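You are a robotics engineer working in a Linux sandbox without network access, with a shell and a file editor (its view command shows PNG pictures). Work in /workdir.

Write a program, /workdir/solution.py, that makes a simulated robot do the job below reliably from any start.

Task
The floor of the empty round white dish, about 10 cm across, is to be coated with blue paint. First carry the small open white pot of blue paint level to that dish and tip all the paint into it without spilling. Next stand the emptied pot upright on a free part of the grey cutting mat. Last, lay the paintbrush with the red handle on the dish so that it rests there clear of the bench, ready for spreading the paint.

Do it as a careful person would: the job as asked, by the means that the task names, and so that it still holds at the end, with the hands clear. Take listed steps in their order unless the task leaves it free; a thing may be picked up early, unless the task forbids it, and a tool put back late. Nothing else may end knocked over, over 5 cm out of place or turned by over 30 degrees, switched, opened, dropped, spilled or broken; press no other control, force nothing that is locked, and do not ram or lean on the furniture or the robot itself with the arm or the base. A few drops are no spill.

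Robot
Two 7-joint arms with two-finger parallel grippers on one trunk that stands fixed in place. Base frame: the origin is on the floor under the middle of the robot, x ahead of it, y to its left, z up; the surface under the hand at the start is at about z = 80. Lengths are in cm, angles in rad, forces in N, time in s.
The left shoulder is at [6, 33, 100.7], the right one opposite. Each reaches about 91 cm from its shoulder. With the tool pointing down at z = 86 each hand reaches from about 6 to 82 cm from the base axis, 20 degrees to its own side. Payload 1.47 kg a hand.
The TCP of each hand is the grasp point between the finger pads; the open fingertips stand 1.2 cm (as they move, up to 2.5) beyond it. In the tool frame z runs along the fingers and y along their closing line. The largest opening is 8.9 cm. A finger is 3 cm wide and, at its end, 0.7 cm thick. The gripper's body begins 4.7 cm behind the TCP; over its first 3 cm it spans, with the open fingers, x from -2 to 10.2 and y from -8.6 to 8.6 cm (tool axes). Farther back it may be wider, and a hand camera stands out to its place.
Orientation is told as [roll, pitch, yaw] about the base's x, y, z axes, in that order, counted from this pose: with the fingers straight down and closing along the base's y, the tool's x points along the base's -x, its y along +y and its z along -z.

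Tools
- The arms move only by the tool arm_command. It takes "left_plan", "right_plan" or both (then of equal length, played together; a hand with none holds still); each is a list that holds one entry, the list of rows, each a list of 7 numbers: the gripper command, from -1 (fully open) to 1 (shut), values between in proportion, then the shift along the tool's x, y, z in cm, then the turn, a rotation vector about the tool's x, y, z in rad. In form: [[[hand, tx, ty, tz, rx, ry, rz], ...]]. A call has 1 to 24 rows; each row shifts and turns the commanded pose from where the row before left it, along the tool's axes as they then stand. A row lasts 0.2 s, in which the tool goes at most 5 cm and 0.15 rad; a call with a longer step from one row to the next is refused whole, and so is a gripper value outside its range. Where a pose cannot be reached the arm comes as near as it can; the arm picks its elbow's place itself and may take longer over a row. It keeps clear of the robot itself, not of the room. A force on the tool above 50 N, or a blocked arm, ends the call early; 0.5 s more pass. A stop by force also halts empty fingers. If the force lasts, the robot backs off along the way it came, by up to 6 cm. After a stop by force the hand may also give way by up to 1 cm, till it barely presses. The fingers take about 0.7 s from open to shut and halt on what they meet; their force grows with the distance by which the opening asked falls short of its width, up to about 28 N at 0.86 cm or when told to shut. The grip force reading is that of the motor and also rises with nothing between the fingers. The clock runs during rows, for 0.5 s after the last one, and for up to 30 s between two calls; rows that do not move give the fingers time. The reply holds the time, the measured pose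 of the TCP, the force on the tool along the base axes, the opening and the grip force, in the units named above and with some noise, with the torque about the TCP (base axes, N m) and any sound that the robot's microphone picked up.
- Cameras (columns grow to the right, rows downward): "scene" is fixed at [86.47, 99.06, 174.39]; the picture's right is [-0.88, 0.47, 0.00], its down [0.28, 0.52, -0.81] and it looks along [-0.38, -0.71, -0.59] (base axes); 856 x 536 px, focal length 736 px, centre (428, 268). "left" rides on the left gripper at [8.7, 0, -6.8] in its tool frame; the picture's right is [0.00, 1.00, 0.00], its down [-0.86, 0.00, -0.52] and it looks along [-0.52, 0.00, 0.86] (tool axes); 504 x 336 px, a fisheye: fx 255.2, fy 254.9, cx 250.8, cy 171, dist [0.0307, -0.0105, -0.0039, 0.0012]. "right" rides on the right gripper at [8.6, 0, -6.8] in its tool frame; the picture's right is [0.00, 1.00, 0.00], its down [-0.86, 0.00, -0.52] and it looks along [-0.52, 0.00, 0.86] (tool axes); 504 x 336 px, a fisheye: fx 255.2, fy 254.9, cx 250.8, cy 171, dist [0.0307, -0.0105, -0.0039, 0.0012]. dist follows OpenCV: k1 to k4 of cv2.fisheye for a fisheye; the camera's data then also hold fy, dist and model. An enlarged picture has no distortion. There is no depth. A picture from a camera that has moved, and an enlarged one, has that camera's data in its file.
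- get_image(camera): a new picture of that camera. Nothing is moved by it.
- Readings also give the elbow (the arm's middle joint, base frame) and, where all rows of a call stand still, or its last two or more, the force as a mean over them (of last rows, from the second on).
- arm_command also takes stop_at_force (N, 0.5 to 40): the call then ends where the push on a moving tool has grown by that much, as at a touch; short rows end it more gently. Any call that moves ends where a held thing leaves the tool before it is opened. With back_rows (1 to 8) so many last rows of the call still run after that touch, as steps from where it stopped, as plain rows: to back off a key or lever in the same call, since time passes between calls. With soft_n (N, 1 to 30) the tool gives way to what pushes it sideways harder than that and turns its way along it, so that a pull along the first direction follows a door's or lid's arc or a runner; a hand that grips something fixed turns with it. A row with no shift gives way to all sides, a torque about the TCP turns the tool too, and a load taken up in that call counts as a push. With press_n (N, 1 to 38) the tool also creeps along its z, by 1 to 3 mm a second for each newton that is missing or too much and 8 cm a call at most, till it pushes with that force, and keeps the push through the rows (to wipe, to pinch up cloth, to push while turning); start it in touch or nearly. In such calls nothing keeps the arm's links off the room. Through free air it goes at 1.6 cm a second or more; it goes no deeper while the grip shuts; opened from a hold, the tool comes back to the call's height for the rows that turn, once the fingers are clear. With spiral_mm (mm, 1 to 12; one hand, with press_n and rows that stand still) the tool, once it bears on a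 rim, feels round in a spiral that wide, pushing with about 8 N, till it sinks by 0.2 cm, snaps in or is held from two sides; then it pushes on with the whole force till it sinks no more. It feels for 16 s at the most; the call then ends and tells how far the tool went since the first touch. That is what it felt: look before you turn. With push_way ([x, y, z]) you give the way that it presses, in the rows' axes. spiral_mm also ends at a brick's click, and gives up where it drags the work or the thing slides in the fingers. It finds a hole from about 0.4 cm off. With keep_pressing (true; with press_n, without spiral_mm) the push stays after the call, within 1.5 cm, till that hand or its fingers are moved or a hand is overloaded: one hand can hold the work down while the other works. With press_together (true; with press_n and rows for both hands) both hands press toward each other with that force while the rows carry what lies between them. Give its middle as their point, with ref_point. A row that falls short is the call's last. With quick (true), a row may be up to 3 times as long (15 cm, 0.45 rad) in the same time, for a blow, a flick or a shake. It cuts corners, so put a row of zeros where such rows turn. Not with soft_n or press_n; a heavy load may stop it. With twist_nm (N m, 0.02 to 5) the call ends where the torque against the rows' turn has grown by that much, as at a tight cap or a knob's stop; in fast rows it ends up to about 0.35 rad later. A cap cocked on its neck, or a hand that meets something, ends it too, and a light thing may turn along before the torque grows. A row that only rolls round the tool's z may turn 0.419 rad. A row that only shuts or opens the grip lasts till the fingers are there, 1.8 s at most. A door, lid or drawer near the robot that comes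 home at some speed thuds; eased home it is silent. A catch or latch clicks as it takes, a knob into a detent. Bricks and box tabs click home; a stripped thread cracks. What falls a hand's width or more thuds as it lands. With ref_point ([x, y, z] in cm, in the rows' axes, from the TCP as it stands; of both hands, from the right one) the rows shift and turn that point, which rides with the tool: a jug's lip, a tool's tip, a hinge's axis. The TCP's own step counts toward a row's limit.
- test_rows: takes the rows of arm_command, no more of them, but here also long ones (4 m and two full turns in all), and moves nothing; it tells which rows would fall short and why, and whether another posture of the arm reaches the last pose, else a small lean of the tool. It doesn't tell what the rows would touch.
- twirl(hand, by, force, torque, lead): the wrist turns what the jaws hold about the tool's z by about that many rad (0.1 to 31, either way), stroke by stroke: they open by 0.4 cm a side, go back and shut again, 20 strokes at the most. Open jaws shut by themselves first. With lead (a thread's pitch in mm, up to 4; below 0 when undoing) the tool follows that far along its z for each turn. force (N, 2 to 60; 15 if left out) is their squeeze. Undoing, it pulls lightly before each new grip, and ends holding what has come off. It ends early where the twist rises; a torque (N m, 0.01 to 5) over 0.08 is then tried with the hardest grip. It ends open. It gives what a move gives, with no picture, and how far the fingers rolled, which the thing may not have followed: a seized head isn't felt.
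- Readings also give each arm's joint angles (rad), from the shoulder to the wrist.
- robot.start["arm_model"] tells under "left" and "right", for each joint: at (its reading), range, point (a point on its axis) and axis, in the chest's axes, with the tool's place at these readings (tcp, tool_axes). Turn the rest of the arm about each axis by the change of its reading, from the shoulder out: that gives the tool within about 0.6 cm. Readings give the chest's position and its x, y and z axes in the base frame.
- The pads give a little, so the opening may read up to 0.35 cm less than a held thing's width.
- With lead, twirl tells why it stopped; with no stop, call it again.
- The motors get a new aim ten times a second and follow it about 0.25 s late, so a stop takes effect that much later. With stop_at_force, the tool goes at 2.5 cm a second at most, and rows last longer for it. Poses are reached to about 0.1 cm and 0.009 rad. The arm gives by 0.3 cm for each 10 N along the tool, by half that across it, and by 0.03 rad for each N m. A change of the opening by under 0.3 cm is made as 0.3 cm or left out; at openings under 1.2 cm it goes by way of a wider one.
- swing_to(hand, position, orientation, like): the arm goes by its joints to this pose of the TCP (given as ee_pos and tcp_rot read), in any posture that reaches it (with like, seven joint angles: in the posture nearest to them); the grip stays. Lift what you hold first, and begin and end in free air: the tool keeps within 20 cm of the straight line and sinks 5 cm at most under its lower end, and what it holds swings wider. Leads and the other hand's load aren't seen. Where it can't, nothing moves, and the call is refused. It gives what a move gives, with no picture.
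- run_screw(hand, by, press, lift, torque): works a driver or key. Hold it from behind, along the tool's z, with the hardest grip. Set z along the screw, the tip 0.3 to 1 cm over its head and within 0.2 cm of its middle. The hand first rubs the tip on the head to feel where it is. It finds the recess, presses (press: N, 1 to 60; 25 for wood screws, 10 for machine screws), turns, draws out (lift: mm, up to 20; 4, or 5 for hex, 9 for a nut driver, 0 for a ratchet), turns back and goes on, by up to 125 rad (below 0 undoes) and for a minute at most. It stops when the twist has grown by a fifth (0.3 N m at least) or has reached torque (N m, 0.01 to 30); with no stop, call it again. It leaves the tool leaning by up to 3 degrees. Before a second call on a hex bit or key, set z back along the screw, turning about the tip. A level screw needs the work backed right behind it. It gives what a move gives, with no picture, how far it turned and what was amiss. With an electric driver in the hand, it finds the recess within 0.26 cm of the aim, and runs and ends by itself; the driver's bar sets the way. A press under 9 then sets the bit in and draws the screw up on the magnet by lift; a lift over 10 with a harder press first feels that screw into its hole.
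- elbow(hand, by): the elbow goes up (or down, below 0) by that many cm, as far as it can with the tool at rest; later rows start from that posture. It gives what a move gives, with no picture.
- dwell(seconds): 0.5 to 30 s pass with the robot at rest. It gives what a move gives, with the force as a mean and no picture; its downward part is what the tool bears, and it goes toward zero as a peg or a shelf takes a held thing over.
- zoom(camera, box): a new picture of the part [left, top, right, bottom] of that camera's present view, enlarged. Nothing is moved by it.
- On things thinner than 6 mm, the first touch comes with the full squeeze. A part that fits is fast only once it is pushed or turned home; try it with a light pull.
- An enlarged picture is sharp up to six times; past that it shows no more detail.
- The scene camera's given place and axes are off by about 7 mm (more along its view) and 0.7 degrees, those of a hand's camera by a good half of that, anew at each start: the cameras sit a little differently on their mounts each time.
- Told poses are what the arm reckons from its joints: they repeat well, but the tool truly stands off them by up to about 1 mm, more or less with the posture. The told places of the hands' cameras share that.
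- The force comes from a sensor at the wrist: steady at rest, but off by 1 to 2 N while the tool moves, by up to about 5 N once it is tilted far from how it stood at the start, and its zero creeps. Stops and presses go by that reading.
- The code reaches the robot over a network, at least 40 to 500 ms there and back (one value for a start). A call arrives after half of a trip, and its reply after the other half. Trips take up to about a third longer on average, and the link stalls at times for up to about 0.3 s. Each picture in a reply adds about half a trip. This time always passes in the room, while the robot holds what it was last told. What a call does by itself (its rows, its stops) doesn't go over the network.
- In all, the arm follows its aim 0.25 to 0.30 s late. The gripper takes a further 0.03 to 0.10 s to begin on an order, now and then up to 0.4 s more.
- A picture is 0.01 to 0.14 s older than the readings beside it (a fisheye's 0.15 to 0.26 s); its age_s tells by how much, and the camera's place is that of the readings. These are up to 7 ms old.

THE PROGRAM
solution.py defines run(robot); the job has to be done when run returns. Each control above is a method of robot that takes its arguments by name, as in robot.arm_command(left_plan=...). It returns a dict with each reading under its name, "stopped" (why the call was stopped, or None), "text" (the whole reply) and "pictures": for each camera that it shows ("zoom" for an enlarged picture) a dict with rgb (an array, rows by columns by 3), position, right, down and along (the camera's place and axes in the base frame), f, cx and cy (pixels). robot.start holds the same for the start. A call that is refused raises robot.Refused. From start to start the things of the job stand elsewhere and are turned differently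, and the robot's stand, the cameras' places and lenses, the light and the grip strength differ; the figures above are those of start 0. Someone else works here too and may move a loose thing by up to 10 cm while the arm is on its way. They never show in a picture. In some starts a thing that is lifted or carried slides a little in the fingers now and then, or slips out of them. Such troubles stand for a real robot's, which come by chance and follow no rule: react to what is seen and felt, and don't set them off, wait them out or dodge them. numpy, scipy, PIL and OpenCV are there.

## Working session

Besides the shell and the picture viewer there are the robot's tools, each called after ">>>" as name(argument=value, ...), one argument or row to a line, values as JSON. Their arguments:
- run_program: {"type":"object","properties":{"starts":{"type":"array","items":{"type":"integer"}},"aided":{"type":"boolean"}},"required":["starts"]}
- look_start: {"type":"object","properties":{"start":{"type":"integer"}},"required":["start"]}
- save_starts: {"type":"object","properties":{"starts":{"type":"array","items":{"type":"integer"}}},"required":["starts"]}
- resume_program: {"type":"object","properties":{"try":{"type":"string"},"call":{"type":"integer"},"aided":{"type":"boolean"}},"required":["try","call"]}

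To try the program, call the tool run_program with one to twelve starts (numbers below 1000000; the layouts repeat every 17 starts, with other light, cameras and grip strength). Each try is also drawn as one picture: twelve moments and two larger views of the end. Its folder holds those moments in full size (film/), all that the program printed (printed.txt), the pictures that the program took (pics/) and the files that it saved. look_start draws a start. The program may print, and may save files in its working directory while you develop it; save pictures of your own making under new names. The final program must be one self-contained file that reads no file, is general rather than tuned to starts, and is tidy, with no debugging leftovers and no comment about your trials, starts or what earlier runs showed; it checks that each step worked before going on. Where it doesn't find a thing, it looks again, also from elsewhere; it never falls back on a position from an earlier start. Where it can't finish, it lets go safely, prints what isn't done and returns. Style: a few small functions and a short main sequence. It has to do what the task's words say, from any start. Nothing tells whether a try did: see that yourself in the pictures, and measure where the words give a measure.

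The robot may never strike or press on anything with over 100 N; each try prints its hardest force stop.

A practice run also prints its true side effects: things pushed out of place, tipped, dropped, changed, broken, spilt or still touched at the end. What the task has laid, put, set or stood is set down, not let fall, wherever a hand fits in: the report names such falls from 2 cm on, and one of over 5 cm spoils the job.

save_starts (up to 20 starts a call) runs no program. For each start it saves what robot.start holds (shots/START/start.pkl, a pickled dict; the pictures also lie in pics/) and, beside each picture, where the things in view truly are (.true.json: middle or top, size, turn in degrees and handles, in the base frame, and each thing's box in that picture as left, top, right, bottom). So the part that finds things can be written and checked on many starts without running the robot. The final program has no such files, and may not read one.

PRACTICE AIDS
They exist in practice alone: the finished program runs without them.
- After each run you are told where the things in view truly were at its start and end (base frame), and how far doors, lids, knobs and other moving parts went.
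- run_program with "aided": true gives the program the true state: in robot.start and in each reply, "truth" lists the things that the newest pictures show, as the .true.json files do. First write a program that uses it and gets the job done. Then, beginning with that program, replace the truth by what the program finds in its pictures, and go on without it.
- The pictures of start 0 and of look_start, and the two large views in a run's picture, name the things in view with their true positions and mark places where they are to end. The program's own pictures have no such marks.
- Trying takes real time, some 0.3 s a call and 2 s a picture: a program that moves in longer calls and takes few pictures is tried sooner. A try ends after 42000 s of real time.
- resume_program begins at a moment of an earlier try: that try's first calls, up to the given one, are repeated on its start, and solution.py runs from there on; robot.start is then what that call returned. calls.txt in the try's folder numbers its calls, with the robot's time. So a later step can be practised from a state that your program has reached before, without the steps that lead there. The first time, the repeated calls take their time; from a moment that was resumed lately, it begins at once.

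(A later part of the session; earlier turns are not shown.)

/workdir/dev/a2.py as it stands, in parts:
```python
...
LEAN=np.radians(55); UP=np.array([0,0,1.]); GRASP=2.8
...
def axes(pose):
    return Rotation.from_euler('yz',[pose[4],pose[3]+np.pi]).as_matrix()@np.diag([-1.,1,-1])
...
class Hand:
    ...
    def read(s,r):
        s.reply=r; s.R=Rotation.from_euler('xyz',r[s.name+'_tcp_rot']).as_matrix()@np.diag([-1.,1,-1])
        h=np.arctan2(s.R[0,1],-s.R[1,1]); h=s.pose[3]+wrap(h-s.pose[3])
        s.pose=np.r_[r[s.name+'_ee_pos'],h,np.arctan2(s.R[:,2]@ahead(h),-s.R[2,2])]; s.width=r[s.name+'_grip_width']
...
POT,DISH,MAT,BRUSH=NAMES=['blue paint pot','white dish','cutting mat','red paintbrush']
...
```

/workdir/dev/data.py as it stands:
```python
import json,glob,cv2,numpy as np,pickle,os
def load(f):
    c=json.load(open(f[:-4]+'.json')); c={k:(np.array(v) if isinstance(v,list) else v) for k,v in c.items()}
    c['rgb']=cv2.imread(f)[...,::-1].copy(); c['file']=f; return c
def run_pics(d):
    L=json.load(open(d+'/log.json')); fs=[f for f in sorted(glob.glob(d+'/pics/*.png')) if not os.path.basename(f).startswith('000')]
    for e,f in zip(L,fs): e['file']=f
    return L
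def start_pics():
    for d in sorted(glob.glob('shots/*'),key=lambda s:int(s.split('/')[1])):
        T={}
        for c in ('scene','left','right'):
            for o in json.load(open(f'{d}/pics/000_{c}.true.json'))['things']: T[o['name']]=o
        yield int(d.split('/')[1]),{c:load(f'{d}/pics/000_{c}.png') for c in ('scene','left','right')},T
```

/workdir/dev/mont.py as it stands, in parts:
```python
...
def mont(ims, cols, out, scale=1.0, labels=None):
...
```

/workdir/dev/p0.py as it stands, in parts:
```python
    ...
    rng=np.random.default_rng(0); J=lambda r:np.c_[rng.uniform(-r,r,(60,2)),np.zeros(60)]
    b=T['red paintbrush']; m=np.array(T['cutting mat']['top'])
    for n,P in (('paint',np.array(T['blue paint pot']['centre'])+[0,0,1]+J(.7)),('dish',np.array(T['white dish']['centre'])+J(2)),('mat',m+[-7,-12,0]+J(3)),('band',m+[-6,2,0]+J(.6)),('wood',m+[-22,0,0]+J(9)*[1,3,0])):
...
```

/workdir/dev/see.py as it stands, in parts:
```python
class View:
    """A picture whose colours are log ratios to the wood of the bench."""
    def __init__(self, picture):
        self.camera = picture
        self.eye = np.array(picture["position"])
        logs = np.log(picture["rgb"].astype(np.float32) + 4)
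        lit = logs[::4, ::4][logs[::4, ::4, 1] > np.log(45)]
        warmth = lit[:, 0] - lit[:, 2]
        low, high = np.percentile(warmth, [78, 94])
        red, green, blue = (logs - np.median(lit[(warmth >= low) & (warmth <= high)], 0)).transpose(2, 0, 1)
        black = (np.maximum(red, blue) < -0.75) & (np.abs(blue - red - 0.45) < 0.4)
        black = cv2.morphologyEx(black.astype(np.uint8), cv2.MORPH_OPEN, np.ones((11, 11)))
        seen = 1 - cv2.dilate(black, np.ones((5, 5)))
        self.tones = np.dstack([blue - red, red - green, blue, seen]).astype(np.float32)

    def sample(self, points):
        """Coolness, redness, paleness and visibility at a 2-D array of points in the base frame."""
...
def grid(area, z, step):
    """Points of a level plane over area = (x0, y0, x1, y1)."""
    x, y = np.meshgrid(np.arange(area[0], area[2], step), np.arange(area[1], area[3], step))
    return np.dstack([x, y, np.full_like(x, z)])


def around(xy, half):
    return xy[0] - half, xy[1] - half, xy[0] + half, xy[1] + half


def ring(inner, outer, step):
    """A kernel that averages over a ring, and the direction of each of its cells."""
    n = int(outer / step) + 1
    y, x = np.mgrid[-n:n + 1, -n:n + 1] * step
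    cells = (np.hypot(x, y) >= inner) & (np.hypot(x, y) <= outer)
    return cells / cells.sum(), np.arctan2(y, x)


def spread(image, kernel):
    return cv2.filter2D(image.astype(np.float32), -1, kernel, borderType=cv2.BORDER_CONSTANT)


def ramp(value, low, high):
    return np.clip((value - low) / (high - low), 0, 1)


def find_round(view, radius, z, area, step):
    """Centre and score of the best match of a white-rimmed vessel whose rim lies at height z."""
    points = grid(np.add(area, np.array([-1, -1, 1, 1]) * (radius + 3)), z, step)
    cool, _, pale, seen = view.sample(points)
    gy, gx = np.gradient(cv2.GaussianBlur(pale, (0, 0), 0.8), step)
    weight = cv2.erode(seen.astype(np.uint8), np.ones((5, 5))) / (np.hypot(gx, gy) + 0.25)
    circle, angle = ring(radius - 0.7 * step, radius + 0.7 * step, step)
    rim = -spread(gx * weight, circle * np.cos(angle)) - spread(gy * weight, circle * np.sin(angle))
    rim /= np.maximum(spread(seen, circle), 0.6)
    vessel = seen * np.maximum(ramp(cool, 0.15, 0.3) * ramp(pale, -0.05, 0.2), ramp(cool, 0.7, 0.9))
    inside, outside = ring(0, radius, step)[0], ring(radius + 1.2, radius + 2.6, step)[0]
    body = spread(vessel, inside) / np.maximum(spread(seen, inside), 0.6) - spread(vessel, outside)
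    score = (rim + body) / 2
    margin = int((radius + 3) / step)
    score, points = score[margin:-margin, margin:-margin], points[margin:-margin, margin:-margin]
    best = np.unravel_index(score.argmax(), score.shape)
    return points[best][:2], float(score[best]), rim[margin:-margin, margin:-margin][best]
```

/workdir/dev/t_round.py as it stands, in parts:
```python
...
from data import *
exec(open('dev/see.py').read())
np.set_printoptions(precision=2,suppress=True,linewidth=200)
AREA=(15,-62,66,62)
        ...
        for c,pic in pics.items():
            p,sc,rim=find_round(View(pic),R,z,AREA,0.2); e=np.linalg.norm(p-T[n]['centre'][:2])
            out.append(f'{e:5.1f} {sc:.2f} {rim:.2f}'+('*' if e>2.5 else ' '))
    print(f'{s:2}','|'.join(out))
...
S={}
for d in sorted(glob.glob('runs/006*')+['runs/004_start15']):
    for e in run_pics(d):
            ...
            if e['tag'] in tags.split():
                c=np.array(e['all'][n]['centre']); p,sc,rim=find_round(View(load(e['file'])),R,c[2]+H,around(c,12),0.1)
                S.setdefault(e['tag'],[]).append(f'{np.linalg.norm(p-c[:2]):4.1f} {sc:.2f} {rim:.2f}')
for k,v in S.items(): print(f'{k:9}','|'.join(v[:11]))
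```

View /workdir/view/a.png

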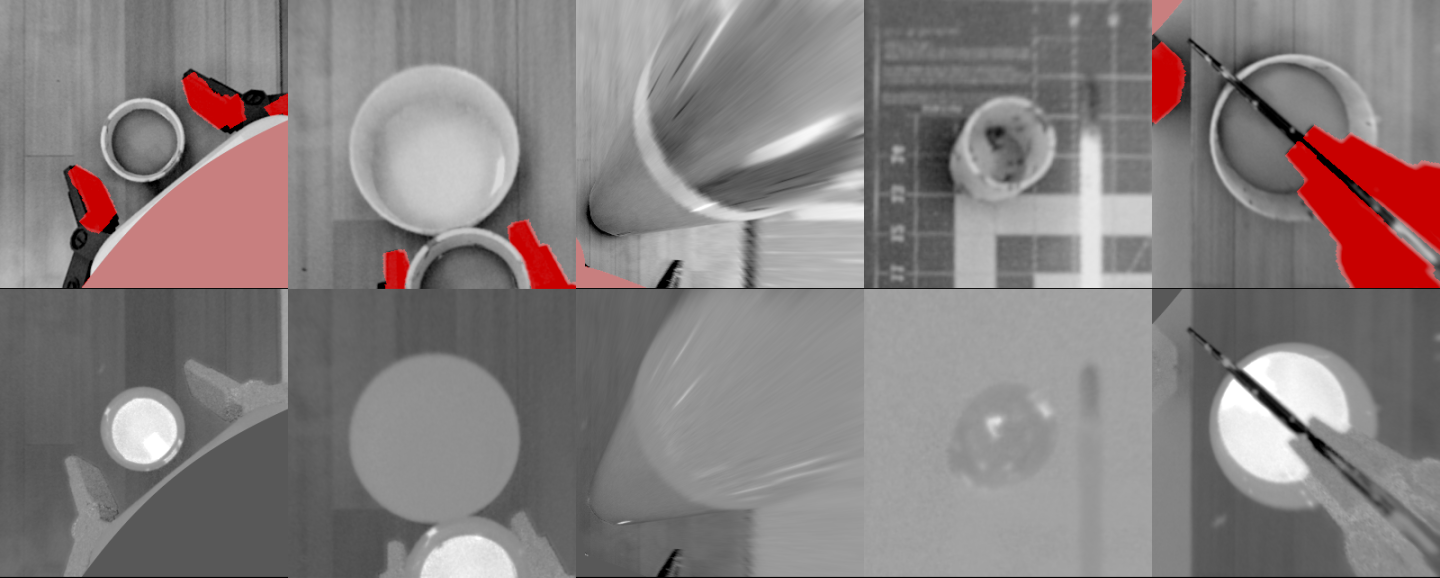

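```bash
cd /workdir; python3 - <<'E'
s=open('dev/see.py').read()
s=s.replace("black = (np.maximum(red, blue) < -0.75) & (np.abs(blue - red - 0.45) < 0.4)","black = (blue < -0.55) & (np.abs(blue - red - 0.45) < 0.3)")
s=s[:s.index('def find_round')]+'''
def rim_map(pale, seen, radii, step):
    """For each cell, how much of a bright circle's outer edge lies round it, and that circle's radius."""
    gy, gx = np.gradient(cv2.GaussianBlur(pale, (0, 0), 0.8), step)
    weight = cv2.erode(seen.astype(np.uint8), np.ones((3, 3))) / (np.hypot(gx, gy) + 0.3)
    maps = []
    for radius in radii:
        circle, angle = ring(radius - 0.7 * step, radius + 0.7 * step, step)
        edge = -spread(gx * weight, circle * np.cos(angle)) - spread(gy * weight, circle * np.sin(angle))
        maps.append(edge / np.maximum(spread(seen, circle), 0.6))
    return np.max(maps, 0), np.take(radii, np.argmax(maps, 0))


def find_round(view, radius, z, area, step, painted=False):
    """Centre and score of the best match of a white-rimmed vessel whose rim lies at height z."""
    points = grid(np.add(area, np.array([-1, -1, 1, 1]) * (radius + 3)), z, step)
    cool, _, pale, seen = view.sample(points)
    rim, _ = rim_map(pale, seen, radius * np.array([0.96, 1, 1.04]), step)
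    paint = seen * ramp(cool, 0.65, 0.9)
    vessel = np.maximum(seen * ramp(cool, 0.15, 0.3) * ramp(pale, -0.05, 0.2), paint)
    inside, outside = ring(0, radius, step)[0], ring(radius + 1.2, radius + 2.6, step)[0]
    body = spread(vessel, inside) / np.maximum(spread(seen, inside), 0.6) - spread(vessel, outside)
    score = 0.7 * rim + 0.3 * body
    if painted:
        score = 0.4 * (rim + body) + 0.2 * ramp(spread(paint, inside), 0, 0.2) - 2 * spread(paint, outside)
        score *= ramp(spread(paint, inside), 0, 0.05)
    margin = int((radius + 3) / step)
    score, points = score[margin:-margin, margin:-margin], points[margin:-margin, margin:-margin]
    best = np.unravel_index(score.argmax(), score.shape)
    return points[best][:2], float(score[best])


def find_handle(view, z, area, step):
    """The tail and the ferrule end of the red handle, as they would lie at height z, or None."""
    points = grid(area, z, step)
    cool, red, _, seen = view.sample(points)
    crimson = cv2.GaussianBlur(seen * (1.5 * red + 0.5 * cool), (0, 0), 0.1 / step)
    joined = cv2.morphologyEx((crimson > 0.12).astype(np.uint8), cv2.MORPH_CLOSE, np.uint8(ring(0, 0.9, step)[0] > 0))
    _, labels, stats, _ = cv2.connectedComponentsWithStats(joined)
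    found = []
    for label in np.flatnonzero(stats[1:, cv2.CC_STAT_AREA] * step ** 2 > 2) + 1:
        blob, weight = points[labels == label], np.maximum(crimson[labels == label], 0)
        middle = np.average(blob, 0, weight)
        along, across = np.linalg.svd((blob - middle) * np.sqrt(weight)[:, None], full_matrices=False)[2][:2]
        reach = (blob - middle) @ along
        if abs(np.ptp(reach) - HANDLE) < 4 and np.std((blob - middle) @ across) < 0.45:
            ends = middle + np.outer([reach.min(), reach.max()], along)
            beyond = ends[:, None] + np.outer([-1, 1], np.linspace(0.4, 2, 9))[..., None] * along
            cool, _, pale, _ = view.sample(beyond)
            found.append((abs(np.ptp(reach) - HANDLE), ends,(reach.min()+reach.max())/2, np.mean(cool,1), np.std((blob - middle) @ across)))
    return min(found, key=lambda f: f[0]) if found else None
HANDLE=13.4
'''
open('dev/see.py','w').write(s)
t=open('dev/t_round.py').read()
t=t.replace("p,sc,rim=find_round(View(pic),R,z,AREA,0.2)","p,sc=find_round(View(pic),R,z,AREA,0.2,R<3)").replace("p,sc,rim=find_round(View(load(e['file'])),R,c[2]+H,around(c,12),0.1)","p,sc=find_round(View(load(e['file'])),R,c[2]+H,around(c,12),0.1,R<3 and e['tag'][0] in 'hp'); sc2=find_round(View(load(e['file'])),R,c[2]+H,around(c+[0,22*(1 if R<3 else -1),0],10),0.1,R<3 and e['tag'][0] in 'hp')[1]").replace("{sc:.2f} {rim:.2f}'+","{sc:.2f}'+").replace("{sc:.2f} {rim:.2f}')","{sc:.2f} {sc2:.2f}')")
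open('dev/t_round.py','w').write(t)
E
python3 dev/t_round.py
cat > dev/t_brush.py <<'E'
import sys; sys.path.insert(0,'dev')
from data import *
exec(open('dev/see.py').read())
np.set_printoptions(precision=2,suppress=True,linewidth=200)
def rep(f,b):
    if f is None: return '      none                   '
    _,ends,tap,cool,w=f; d=ends[1]-ends[0]; L=np.linalg.norm(d); d/=L; a=np.radians(b['yaw']); u=np.array([np.cos(a),np.sin(a),0]); sg=np.sign(u@d); o=ends.mean(0)-b['centre']
    return f"L{L:4.1f} al{o@u:5.1f} ac{np.cross(o,u)[2]:4.1f} tp{tap*sg:5.2f} c{(cool[1]-cool[0])*sg:5.2f}"
for s,pics,T in start_pics():
    print(f'{s:2}','|'.join(rep(find_handle(View(p),80.35,(15,-62,66,62),0.15),T['red paintbrush']) for p in pics.values()))
for d in sorted(glob.glob('runs/006*')+['runs/004_start15']):
    o=[rep(find_handle(View(load(e['file'])),e['all']['red paintbrush']['centre'][2],around(e['all']['red paintbrush']['centre'],18),0.1),e['all']['red paintbrush']) for e in run_pics(d) if e['tag'] in('brush100','brush90','brush85','bleft')]
    if o: print(d[-2:],'|'.join(o))
E
python3 dev/t_brush.py
```

```text
 0   2.8 0.56*|  1.8 0.66 |  0.4 0.77 |  2.0 0.78 |  0.5 0.85 |  0.4 0.77 
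 1   3.3 0.28*|  0.8 0.60 |  0.5 0.74 |  1.3 0.78 |  0.6 0.75 |  0.8 0.76 
 2   0.8 0.48 |  1.4 0.62 |  0.2 0.64 |  1.5 0.76 |  0.6 0.75 |  0.1 0.81 
 3   3.4 0.39*|  1.0 0.67 |  0.6 0.83 |  0.5 0.68 |  0.4 0.83 |  0.7 0.83 
 4   3.1 0.62*|  1.6 0.66 |  0.6 0.81 |  1.2 0.80 |  0.6 0.80 |  0.2 0.81 
 5   1.3 0.52 |  3.4 0.57*|  0.0 0.80 |  2.3 0.77 |  0.7 0.80 |  0.3 0.84 
 6   0.7 0.57 |  0.4 0.65 |  0.5 0.79 |  1.0 0.82 |  0.2 0.80 |  1.0 0.81 
 7   0.6 0.59 |  0.4 0.66 |  0.0 0.67 |  0.8 0.78 |  0.3 0.80 |  0.2 0.82 
 8   1.8 0.44 |  0.6 0.56 |  0.2 0.77 |  1.6 0.75 |  0.6 0.82 |  0.4 0.83 
 9   3.4 0.47*|  0.5 0.73 |  0.9 0.81 |  3.4 0.70*|  0.5 0.81 |  0.9 0.79 
10   0.8 0.35 |  0.7 0.59 |  0.6 0.80 |  0.6 0.77 |  0.5 0.79 |  0.4 0.77 
11   0.4 0.75 |  1.1 0.63 |  0.7 0.74 |  0.6 0.73 |  0.2 0.82 |  0.3 0.82 
12   2.8 0.54*|  2.2 0.55 |  0.3 0.78 |  3.3 0.75*|  0.7 0.80 |  0.5 0.79 
13   1.2 0.62 |  0.7 0.62 |  0.2 0.68 |  1.5 0.74 |  0.2 0.79 |  0.1 0.81 
14   2.0 0.65 |  0.2 0.67 |  0.9 0.72 |  2.7 0.75*|  0.3 0.83 |  0.7 0.83 
15   1.6 0.70 |  1.0 0.74 |  0.2 0.72 |  1.6 0.82 |  0.4 0.77 |  0.2 0.81 
16   2.8 0.65*|  0.6 0.69 |  0.4 0.79 |  2.1 0.82 |  0.5 0.83 |  0.9 0.81 
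20.706397771835327
high       0.3 0.81 0.00| 0.2 0.91 0.00| 0.2 0.87 -0.00| 0.0 0.87 0.00| 0.7 0.87 0.00| 0.4 0.88 0.00| 0.3 0.90 0.00| 0.2 0.90 0.00| 0.4 0.87 -0.00
pot12      0.2 0.90 0.00| 0.2 0.91 0.00| 0.2 0.88 0.00| 0.1 0.88 0.00| 0.7 0.87 0.00| 0.4 0.86 0.00| 0.3 0.91 0.00| 0.3 0.90 0.01| 0.3 0.86 -0.00
pot5       0.4 0.80 0.00| 0.3 0.83 0.00| 0.2 0.80 0.00| 0.2 0.85 0.00| 0.7 0.75 -0.00| 0.4 0.80 0.00| 0.3 0.86 0.00| 0.3 0.86 0.00| 0.4 0.76 -0.00
pot0       0.3 0.85 0.00| 0.2 0.90 0.00| 0.3 0.84 -0.00| 0.1 0.89 0.00| 0.8 0.84 -0.00| 0.4 0.82 0.00| 0.3 0.93 -0.00| 0.3 0.87 0.00| 0.4 0.83 0.00
dish7      0.4 0.78 0.14| 0.2 0.82 0.24| 0.4 0.79 0.11| 0.2 0.84 0.25| 0.7 0.79 0.17| 0.5 0.83 0.13| 0.3 0.82 0.22| 0.4 0.83 0.43| 0.5 0.82 0.12
dish0      0.1 0.77 0.15| 0.3 0.61 0.15| 0.4 0.78 0.11| 0.5 0.62 0.23| 0.8 0.61 0.33| 0.4 0.70 0.11| 0.5 0.71 0.16| 0.4 0.68 0.27| 0.4 0.68 0.12
tilt0.5    0.1 0.63 0.18| 0.3 0.69 0.16| 0.3 0.63 0.16| 0.4 0.56 0.42| 0.7 0.59 0.29| 0.4 0.63 0.07| 0.4 0.61 0.34| 0.4 0.63 0.13| 0.4 0.59 0.13
righted    0.2 0.68 0.14| 0.3 0.61 0.13| 0.3 0.54 0.11| 0.4 0.54 0.24| 9.8 0.36 0.27| 0.5 0.57 0.11| 0.4 0.61 0.15| 0.5 0.62 0.12
released   0.2 0.56 0.00| 0.2 0.67 0.16| 0.1 0.56 0.35| 0.7 0.52 0.33| 0.3 0.60 0.00| 0.3 0.60 0.36| 0.4 0.57 0.00
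leaving    0.4 0.53 0.32| 0.4 0.55 0.36| 0.1 0.53 0.24| 0.7 0.57 0.29| 0.6 0.57 0.30| 0.2 0.61 0.28| 0.4 0.55 0.33
boverdish  0.1 0.68 0.16| 0.1 0.67 0.16| 0.4 0.69 0.14| 0.4 0.69 0.14| 0.5 0.77 0.14
bleft      0.2 0.73 0.12| 0.3 0.78 0.14
 0 L12.8 al -0.6 ac-1.4 tp-1.01 c 0.18|L12.9 al -1.8 ac-0.0 tp-1.02 c 0.32|L13.2 al -1.7 ac 0.5 tp-1.17 c 0.26
 1 L12.8 al -3.0 ac 1.0 tp-0.77 c 0.31|L10.2 al -1.1 ac 0.1 tp-0.83 c 0.21|      none                   
 2 L12.8 al -3.0 ac 0.2 tp-1.15 c 0.17|L 9.9 al -1.2 ac 0.3 tp-0.57 c 0.29|L 9.9 al -0.2 ac-0.1 tp-0.59 c 0.13
 3 L13.0 al -1.7 ac-0.1 tp-0.76 c 0.27|L11.5 al -1.5 ac-0.2 tp-1.14 c 0.39|L12.9 al -2.5 ac-0.1 tp-1.58 c 0.36
 4 L12.6 al -1.1 ac-0.1 tp-1.00 c 0.34|L12.4 al -2.6 ac-0.1 tp-0.78 c 0.24|L12.7 al -2.1 ac 0.3 tp-0.65 c 0.17
 5 L11.5 al -4.2 ac 0.2 tp-1.00 c 0.40|L12.5 al -1.6 ac-0.2 tp-1.20 c 0.25|L10.3 al -0.7 ac 0.1 tp-0.43 c 0.33
 6 L12.8 al -2.2 ac 1.0 tp-1.24 c 0.29|L10.5 al -1.1 ac-0.2 tp-0.52 c 0.45|L12.1 al -1.1 ac 1.2 tp-0.95 c 0.36
 7 L12.4 al -1.9 ac 0.6 tp-1.46 c 0.19|L11.7 al -1.9 ac-0.1 tp-0.96 c 0.27|L13.1 al -1.5 ac 0.0 tp-1.20 c 0.11
 8 L13.1 al -1.2 ac 1.1 tp-1.30 c 0.22|L10.9 al -1.0 ac 0.0 tp-1.08 c 0.45|L11.7 al -1.4 ac-1.0 tp-1.04 c 0.43
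 9 L12.3 al -6.6 ac-1.3 tp-1.13 c 0.45|L11.9 al -1.2 ac 0.3 tp-0.89 c 0.33|L10.3 al -0.3 ac 0.3 tp-0.58 c 0.37
10 L12.9 al -2.9 ac-0.2 tp-1.20 c 0.37|L11.9 al -1.8 ac 0.4 tp-0.96 c 0.41|L11.8 al -1.2 ac 0.1 tp-0.79 c 0.36
11 L13.2 al -2.1 ac 0.7 tp-1.19 c 0.32|L12.9 al -2.2 ac 0.2 tp-1.34 c 0.25|L10.3 al -0.7 ac-0.1 tp-0.41 c 0.41
12 L11.9 al  0.9 ac-2.6 tp-0.93 c 0.35|L12.8 al -1.4 ac 0.5 tp-1.19 c 0.36|      none                   
13 L12.0 al -2.6 ac 0.9 tp-0.93 c 0.31|L13.2 al -2.1 ac-0.2 tp-0.92 c 0.37|L12.5 al -2.0 ac 0.1 tp-1.06 c 0.26
14 L10.5 al -2.6 ac-3.7 tp-0.27 c 0.30|L12.2 al -1.5 ac-0.1 tp-0.87 c 0.32|L12.3 al -1.5 ac 0.8 tp-0.83 c 0.35
15 L13.2 al -0.3 ac-0.8 tp-1.01 c 0.32|L12.4 al -2.3 ac 0.4 tp-1.49 c 0.28|L11.6 al -0.9 ac 0.0 tp-1.19 c 0.31
16 L12.8 al  0.1 ac 0.5 tp-1.10 c 0.31|L13.2 al -2.4 ac-0.1 tp-0.99 c 0.31|L12.3 al -1.4 ac 1.1 tp-0.96 c 0.35
15 L12.9 al -1.7 ac 0.0 tp-0.99 c 0.35|L12.9 al -1.9 ac 0.1 tp-0.71 c 0.37|L12.7 al -2.0 ac 0.1 tp-0.49 c 0.41|L12.7 al -1.8 ac 0.1 tp-0.77 c 0.28
t0 L12.8 al -2.5 ac-0.2 tp-0.90 c 0.37|L13.0 al -2.5 ac-0.1 tp-0.66 c 0.42|L12.9 al -2.6 ac-0.1 tp-0.38 c 0.46
t2 L12.7 al -1.8 ac 0.4 tp-0.87 c 0.26|L12.6 al -1.9 ac 0.3 tp-1.00 c 0.32|L12.6 al -2.0 ac 0.3 tp-0.94 c 0.34|L12.7 al -2.1 ac 0.2 tp-0.84 c 0.06
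t5 L12.6 al -2.5 ac 0.3 tp-1.38 c 0.25|L12.5 al -2.4 ac 0.3 tp-1.21 c 0.33|L12.3 al -2.3 ac 0.3 tp-1.12 c 0.37
t7 L13.1 al -2.2 ac 0.5 tp-1.16 c 0.30|L13.2 al -2.2 ac 0.5 tp-1.03 c 0.29|L13.2 al -2.2 ac 0.4 tp-0.96 c 0.36
t9 L12.8 al -1.7 ac-0.2 tp-0.86 c 0.40|L12.9 al -1.9 ac-0.3 tp-0.88 c 0.44|L12.9 al -2.0 ac-0.3 tp-1.09 c 0.45
```

```bash
cd /workdir; cat > dev/t_hand.py <<'E'
import sys; sys.path.insert(0,'dev')
from data import *; from mont import mont
exec(open('dev/a2.py').read().split('class Model')[0])
exec(open('dev/see.py').read())
np.set_printoptions(precision=2,suppress=True,linewidth=200)
def circle_in_view(view,centre,R,radii,sign,span):
    step=0.06; flat=grid(around((0,0),span+max(radii)+0.3),0,step); points=centre+flat@R.T
    cool,_,pale,seen=view.sample(points)
    score,size=rim_map(sign*pale,seen,radii,step); score[np.hypot(flat[...,0],flat[...,1])>span]=-1
    b=np.unravel_index(score.argmax(),score.shape); return points[b],size[b],score[b],cool,pale
import time
for d in sorted(glob.glob('runs/006*')+['runs/004_start15']):
    print(d); ref=None
    for e in run_pics(d):
        if e['tag'] in 'gripped dish7 tilt1.2 drained righted nearmat'.split():
            pose=np.array(e['pose']); S=axes(pose); v=View(load(e['file'])); o=e['truth'][POT:='blue paint pot']
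            P=Rotation.from_euler('yz',[LEAN-pose[4],pose[3]]).as_matrix()  # nominal pot axes
            t0=time.time()
            p,r,sc,cool,pale=circle_in_view(v,pose[:3]+1.2*P[:,2],P,np.arange(2.2,2.85,0.05),1,2.0)
            rim=v.eye+(p-v.eye)*2.5/r
            p2,r2,sc2,_,_=circle_in_view(v,rim,P,np.arange(1.5,2.15,0.05),-1,0.9)
            fl=v.eye+(p2-v.eye)*2.25/r2; ax=(rim-fl)@P
            tt=o['tilt']-np.degrees(LEAN-pose[4])
            c=v.sample(rim+grid(around((0,0),1.2),0,0.1)@P.T)[0]
            print(f"  {e['tag']:8} rim",(rim-pose[:3])@P,f'{sc:.2f} true c',(np.array(o['centre'])-pose[:3])@P,f'tilt {tt:3.0f} | pitch {np.degrees(np.arctan2(ax[0],ax[2])):5.1f} roll {np.degrees(np.arctan2(ax[1],ax[2])):5.1f} D {ax[2]:.1f} {sc2:.2f} | cool',np.percentile(c,[25,50]))
E
python3 dev/t_hand.py
```

```text
runs/004_start15
  gripped  rim [0.38 0.13 0.35] 0.87 true c [ 0.02 -0.01 -0.79] tilt   0 | pitch   3.1 roll   2.3 D 1.3 0.89 | cool [1.1  1.13]
  dish7    rim [0.45 0.13 0.35] 0.74 true c [ 0.05  0.   -0.78] tilt   0 | pitch   3.0 roll  -0.5 D 1.3 0.91 | cool [1.08 1.11]
  tilt1.2  rim [0.54 0.07 0.12] 0.58 true c [-0.03  0.04 -0.81] tilt  -0 | pitch  -1.4 roll   9.2 D 0.8 0.67 | cool [0.51 0.68]
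  drained  rim [0.64 0.13 0.36] 0.43 true c [-0.04  0.06 -0.86] tilt   1 | pitch   4.2 roll   0.8 D 3.8 0.91 | cool [0.05 0.1 ]
  righted  rim [0.45 0.06 0.35] 0.76 true c [ 0.08 -0.   -0.75] tilt  -0 | pitch   2.2 roll  -0.3 D 3.4 0.80 | cool [0.45 0.47]
  nearmat  rim [0.37 0.13 0.35] 0.58 true c [ 0.06 -0.04 -0.78] tilt  -0 | pitch   3.0 roll   4.1 D 2.7 0.73 | cool [0.4  0.42]
runs/006_start0
  gripped  rim [ 0.06 -0.24  1.2 ] 0.87 true c [ 0.04  0.01 -0.81] tilt   0 | pitch  -0.8 roll   1.3 D 1.5 0.91 | cool [1.08 1.13]
  dish7    rim [-0.29 -0.25  0.79] 0.69 true c [-0.33  0.01 -1.11] tilt   3 | pitch   0.9 roll  -1.2 D 1.6 0.95 | cool [0.81 0.86]
  tilt1.2  rim [-0.46 -0.34 -0.14] 0.40 true c [-0.47 -0.03 -1.26] tilt  -6 | pitch -10.1 roll  -3.1 D 1.7 0.79 | cool [0.46 0.51]
  drained  rim [-0.98 -0.19  0.58] 0.47 true c [-0.37  0.   -1.31] tilt  -5 | pitch -11.2 roll   0.9 D 3.3 0.75 | cool [0.21 0.25]
  righted  rim [ 1.24 -0.12  1.  ] 0.47 true c [-1.39 -0.04 -0.79] tilt  16 | pitch -49.5 roll -27.7 D 0.7 0.18 | cool [0.62 0.98]
  nearmat  rim [-1.52 -0.24  1.  ] 0.36 true c [-1.37 -0.05 -0.78] tilt  16 | pitch  24.5 roll  15.9 D 0.7 0.66 | cool [0.35 0.37]
runs/006_start1
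  gripped  rim [ 0.15 -0.19  0.79] 0.88 true c [ 0.07 -0.01 -0.82] tilt   0 | pitch   1.2 roll   1.3 D 1.6 0.88 | cool [1.11 1.15]
  dish7    rim [ 0.09 -0.25  0.79] 0.87 true c [-0.02 -0.01 -0.8 ] tilt   0 | pitch  -1.1 roll  -1.0 D 1.6 0.90 | cool [1.05 1.07]
  tilt1.2  rim [-0.13 -0.23  1.39] 0.52 true c [-0.05  0.03 -0.73] tilt   0 | pitch -15.2 roll  14.1 D 1.2 0.59 | cool [0.52 0.62]
  drained  rim [-1.26 -0.54  1.2 ] 0.35 true c [-0.21 -0.01 -0.23] tilt   7 | pitch  -4.1 roll   1.9 D 4.4 0.54 | cool [0.17 0.22]
  righted  rim [-0.42 -0.24  1.  ] 0.76 true c [-0.65 -0.06 -0.31] tilt   5 | pitch   6.2 roll  -0.6 D 3.2 0.82 | cool [0.47 0.49]
runs/006_start2
  gripped  rim [-0.18 -0.    1.2 ] 0.84 true c [-0.01  0.01 -0.82] tilt  -0 | pitch   0.5 roll  -0.1 D 1.5 0.91 | cool [1.   1.04]
  dish7    rim [-0.18 -0.06  1.2 ] 0.84 true c [-0.02 -0.04 -0.78] tilt   0 | pitch   0.5 roll   0.2 D 1.5 0.91 | cool [1.09 1.15]
  tilt1.2  rim [-0.49 -0.23  1.58] 0.35 true c [ 0.04 -0.05 -0.78] tilt  -1 | pitch -12.6 roll -12.8 D 1.7 0.67 | cool [0.52 0.58]
  drained  rim [-0.54 -0.06  1.39] 0.53 true c [-0.02  0.06 -0.81] tilt  -1 | pitch  -2.0 roll   1.0 D 3.9 0.80 | cool [0.4  0.45]
  righted  rim [-0.18 -0.06  1.2 ] 0.83 true c [-0.01 -0.05 -0.88] tilt   0 | pitch   0.5 roll   0.2 D 3.6 0.85 | cool [0.47 0.49]
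  nearmat  rim [-0.24 -0.    1.2 ] 0.70 true c [ 0.01  0.04 -0.83] tilt   0 | pitch  -0.3 roll  -3.0 D 2.8 0.75 | cool [0.4  0.42]
runs/006_start3
  gripped  rim [0.06 0.72 1.2 ] 0.81 true c [ 0.07  0.02 -0.78] tilt  -0 | pitch   3.0 roll  -0.9 D 1.2 0.90 | cool [0.97 1.01]
  dish7    rim [-0.   0.6  1.2] 0.85 true c [ 0.09 -0.05 -0.81] tilt   0 | pitch   3.4 roll  -0.7 D 1.2 0.92 | cool [1.   1.06]
  tilt1.2  rim [-0.05  0.67  1.  ] 0.40 true c [ 0.1  -0.02 -0.75] tilt   0 | pitch   2.2 roll   0.2 D 3.3 0.66 | cool [0.6  0.71]
  drained  rim [0.09 0.63 1.58] 0.49 true c [ 0.03 -0.04 -0.76] tilt  -0 | pitch   3.2 roll  -1.7 D 4.3 0.82 | cool [0.45 0.48]
  righted  rim [0.09 0.69 1.58] 0.51 true c [ 0.03 -0.04 -0.76] tilt  -0 | pitch   3.2 roll  -0.8 D 4.3 0.82 | cool [0.45 0.47]
  nearmat  rim [-0.    0.72  1.2 ] 0.54 true c [ 0.07 -0.05 -0.81] tilt   0 | pitch  -3.0 roll   1.0 D 2.5 0.73 | cool [0.41 0.42]
runs/006_start5
  gripped  rim [ 0.1  -0.32  0.58] 0.88 true c [-0.02  0.02 -0.84] tilt   0 | pitch  -1.1 roll   1.7 D 1.6 0.91 | cool [1.06 1.11]
  dish7    rim [ 0.18 -0.38  0.35] 0.83 true c [-0.03 -0.03 -0.84] tilt   0 | pitch   4.8 roll   1.7 D 1.3 0.90 | cool [1.11 1.14]
  tilt1.2  rim [ 0.2  -0.4   0.11] 0.54 true c [-0.12 -0.03 -0.83] tilt   0 | pitch   2.1 roll  -2.7 D 2.7 0.65 | cool [0.54 0.68]
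  drained  rim [ 0.07 -0.31  1.  ] 0.54 true c [-0.39  0.07 -0.3 ] tilt   2 | pitch -17.0 roll  -3.4 D 5.0 0.47 | cool [0.29 0.35]
  righted  rim [-0.04 -0.31  0.79] 0.86 true c [-0.28 -0.02 -0.42] tilt   3 | pitch   4.1 roll   0.1 D 3.3 0.79 | cool [0.47 0.48]
  nearmat  rim [-0.35 -0.37  0.79] 0.72 true c [-0.5  -0.1  -0.34] tilt   2 | pitch   4.8 roll  -0.1 D 2.9 0.77 | cool [0.41 0.42]
runs/006_start7
  gripped  rim [-0.07 -0.3   1.39] 0.90 true c [ 0.03 -0.01 -0.8 ] tilt  -0 | pitch   2.0 roll  -1.4 D 1.5 0.90 | cool [1.06 1.09]
  dish7    rim [-0.   -0.24  1.2 ] 0.80 true c [-0.01  0.02 -0.76] tilt  -0 | pitch   2.9 roll   1.3 D 1.2 0.92 | cool [1.1  1.14]
  tilt1.2  rim [-0.26 -0.23  1.75] 0.44 true c [-0.02  0.06 -0.82] tilt   1 | pitch -15.8 roll  -9.7 D 1.4 0.62 | cool [0.51 0.64]
  drained  rim [-0.13 -0.26 -0.13] 0.39 true c [-0.08 -0.08 -0.93] tilt   0 | pitch  -4.3 roll  -3.0 D 2.0 0.63 | cool [0.32 0.35]
  righted  rim [-0.   -0.24  1.2 ] 0.82 true c [ 0.03  0.03 -0.83] tilt  -0 | pitch   2.3 roll  -0.3 D 3.2 0.84 | cool [0.47 0.48]
  nearmat  rim [-0.07 -0.24  1.39] 0.67 true c [-0.    0.02 -0.8 ] tilt   0 | pitch   3.5 roll  -1.9 D 2.8 0.75 | cool [0.39 0.42]
runs/006_start8
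  gripped  rim [-0.08  0.23  1.58] 0.84 true c [ 0.07 -0.02 -0.84] tilt  -0 | pitch  -0.2 roll  -1.7 D 1.4 0.91 | cool [1.12 1.17]
  dish7    rim [-0.01  0.35  1.39] 0.73 true c [ 0.15 -0.02 -0.82] tilt   0 | pitch   3.3 roll   4.5 D 1.2 0.91 | cool [1.02 1.09]
  tilt1.2  rim [-0.01  0.29  1.39] 0.54 true c [ 0.05 -0.05 -0.86] tilt   0 | pitch   1.1 roll  -0.2 D 3.1 0.67 | cool [0.59 0.69]
  drained  rim [0.09 0.63 0.79] 0.37 true c [ 0.13 -0.01 -0.95] tilt  -0 | pitch   3.6 roll   7.0 D 2.9 0.91 | cool [0.46 0.49]
runs/006_start9
  gripped  rim [0.36 0.24 1.2 ] 0.86 true c [ 0.05 -0.04 -0.81] tilt  -0 | pitch  -0.1 roll   1.3 D 1.5 0.90 | cool [0.99 1.08]
  dish7    rim [0.38 0.25 1.  ] 0.76 true c [ 0.05 -0.06 -0.86] tilt   0 | pitch   4.0 roll   1.6 D 1.3 0.91 | cool [0.99 1.01]
  tilt1.2  rim [0.08 0.17 1.75] 0.44 true c [ 0.04  0.04 -0.82] tilt  -1 | pitch -20.1 roll   1.7 D 1.4 0.59 | cool [0.53 0.64]
  drained  rim [ 0.36 -0.16  2.25] 0.34 true c [ 0.1   0.01 -0.87] tilt  -1 | pitch -17.0 roll  -6.8 D 2.8 0.63 | cool [0.23 0.29]
  righted  rim [0.38 0.24 1.  ] 0.80 true c [ 0.05  0.04 -0.79] tilt   0 | pitch   1.6 roll   0.2 D 3.2 0.87 | cool [0.5  0.52]
  nearmat  rim [0.3  0.24 1.2 ] 0.69 true c [ 0.02 -0.05 -0.79] tilt   0 | pitch  -0.8 roll   1.5 D 3.2 0.74 | cool [0.41 0.44]
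```

```bash
cd /workdir; cat >> dev/see.py <<'E'


def mat_room(view, area, step=0.2):
    """Points of the mat's plane and, for each, the radius of bare grey mat round it."""
    points = grid(area, 80.2, step)
    cool, red, pale, seen = view.sample(points)
    cool, red, pale = (cv2.medianBlur(np.ascontiguousarray(tone), 5) for tone in (cool, red, pale))
    grey = seen & (np.abs(cool - 0.6) < 0.16) & (np.abs(red + 0.24) < 0.1) & (np.abs(pale + 0.1) < 0.4)
    if not grey.any(): return points, grey*0., grey
    level = cv2.medianBlur(np.uint8(np.clip(np.where(grey, pale, np.median(pale[grey])) * 100 + 128, 0, 255)), 41)
    grey &= np.abs(pale - (level - 128.0) / 100 - 0.03) < 0.22
    grey = cv2.medianBlur(grey.astype(np.uint8), 5)
    return points, step * cv2.distanceTransform(np.pad(grey, 1), cv2.DIST_L2, 5)[1:-1, 1:-1], grey
E
cat > dev/t_mat.py <<'E'
import sys; sys.path.insert(0,'dev')
from data import *; from mont import mont
exec(open('dev/see.py').read())
ims=[];lb=[]
def show(pic,m,l):
    v=View(pic); P,room,grey=mat_room(v,(m[0]-20,m[1]-28,m[0]+18,m[1]+28)); pale=v.sample(P)[2]
    im=cv2.cvtColor(np.clip(pale*127+127,0,255).astype('uint8'),cv2.COLOR_GRAY2BGR); im[grey>0,1]+=40; im[room>3.8,2]=255
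    ims.append(im); lb.append(l)
for s,pics,T in start_pics():
    if s in (0,2,7,11,13,14):
        for c in ('left','right'): show(pics[c],T['cutting mat']['top'],f'{s}{c[0]}')
for d in sorted(glob.glob('runs/006*'))[:6]:
    for e in run_pics(d):
        if e['tag'] in ('park','overmat'): show(load(e['file']),e['all']['cutting mat']['top'],d[-1]+e['tag'][:4])
mont(ims,8,'view/a.png',1.0,lb)
E
python3 dev/t_mat.py
```

```text
(no output)
```

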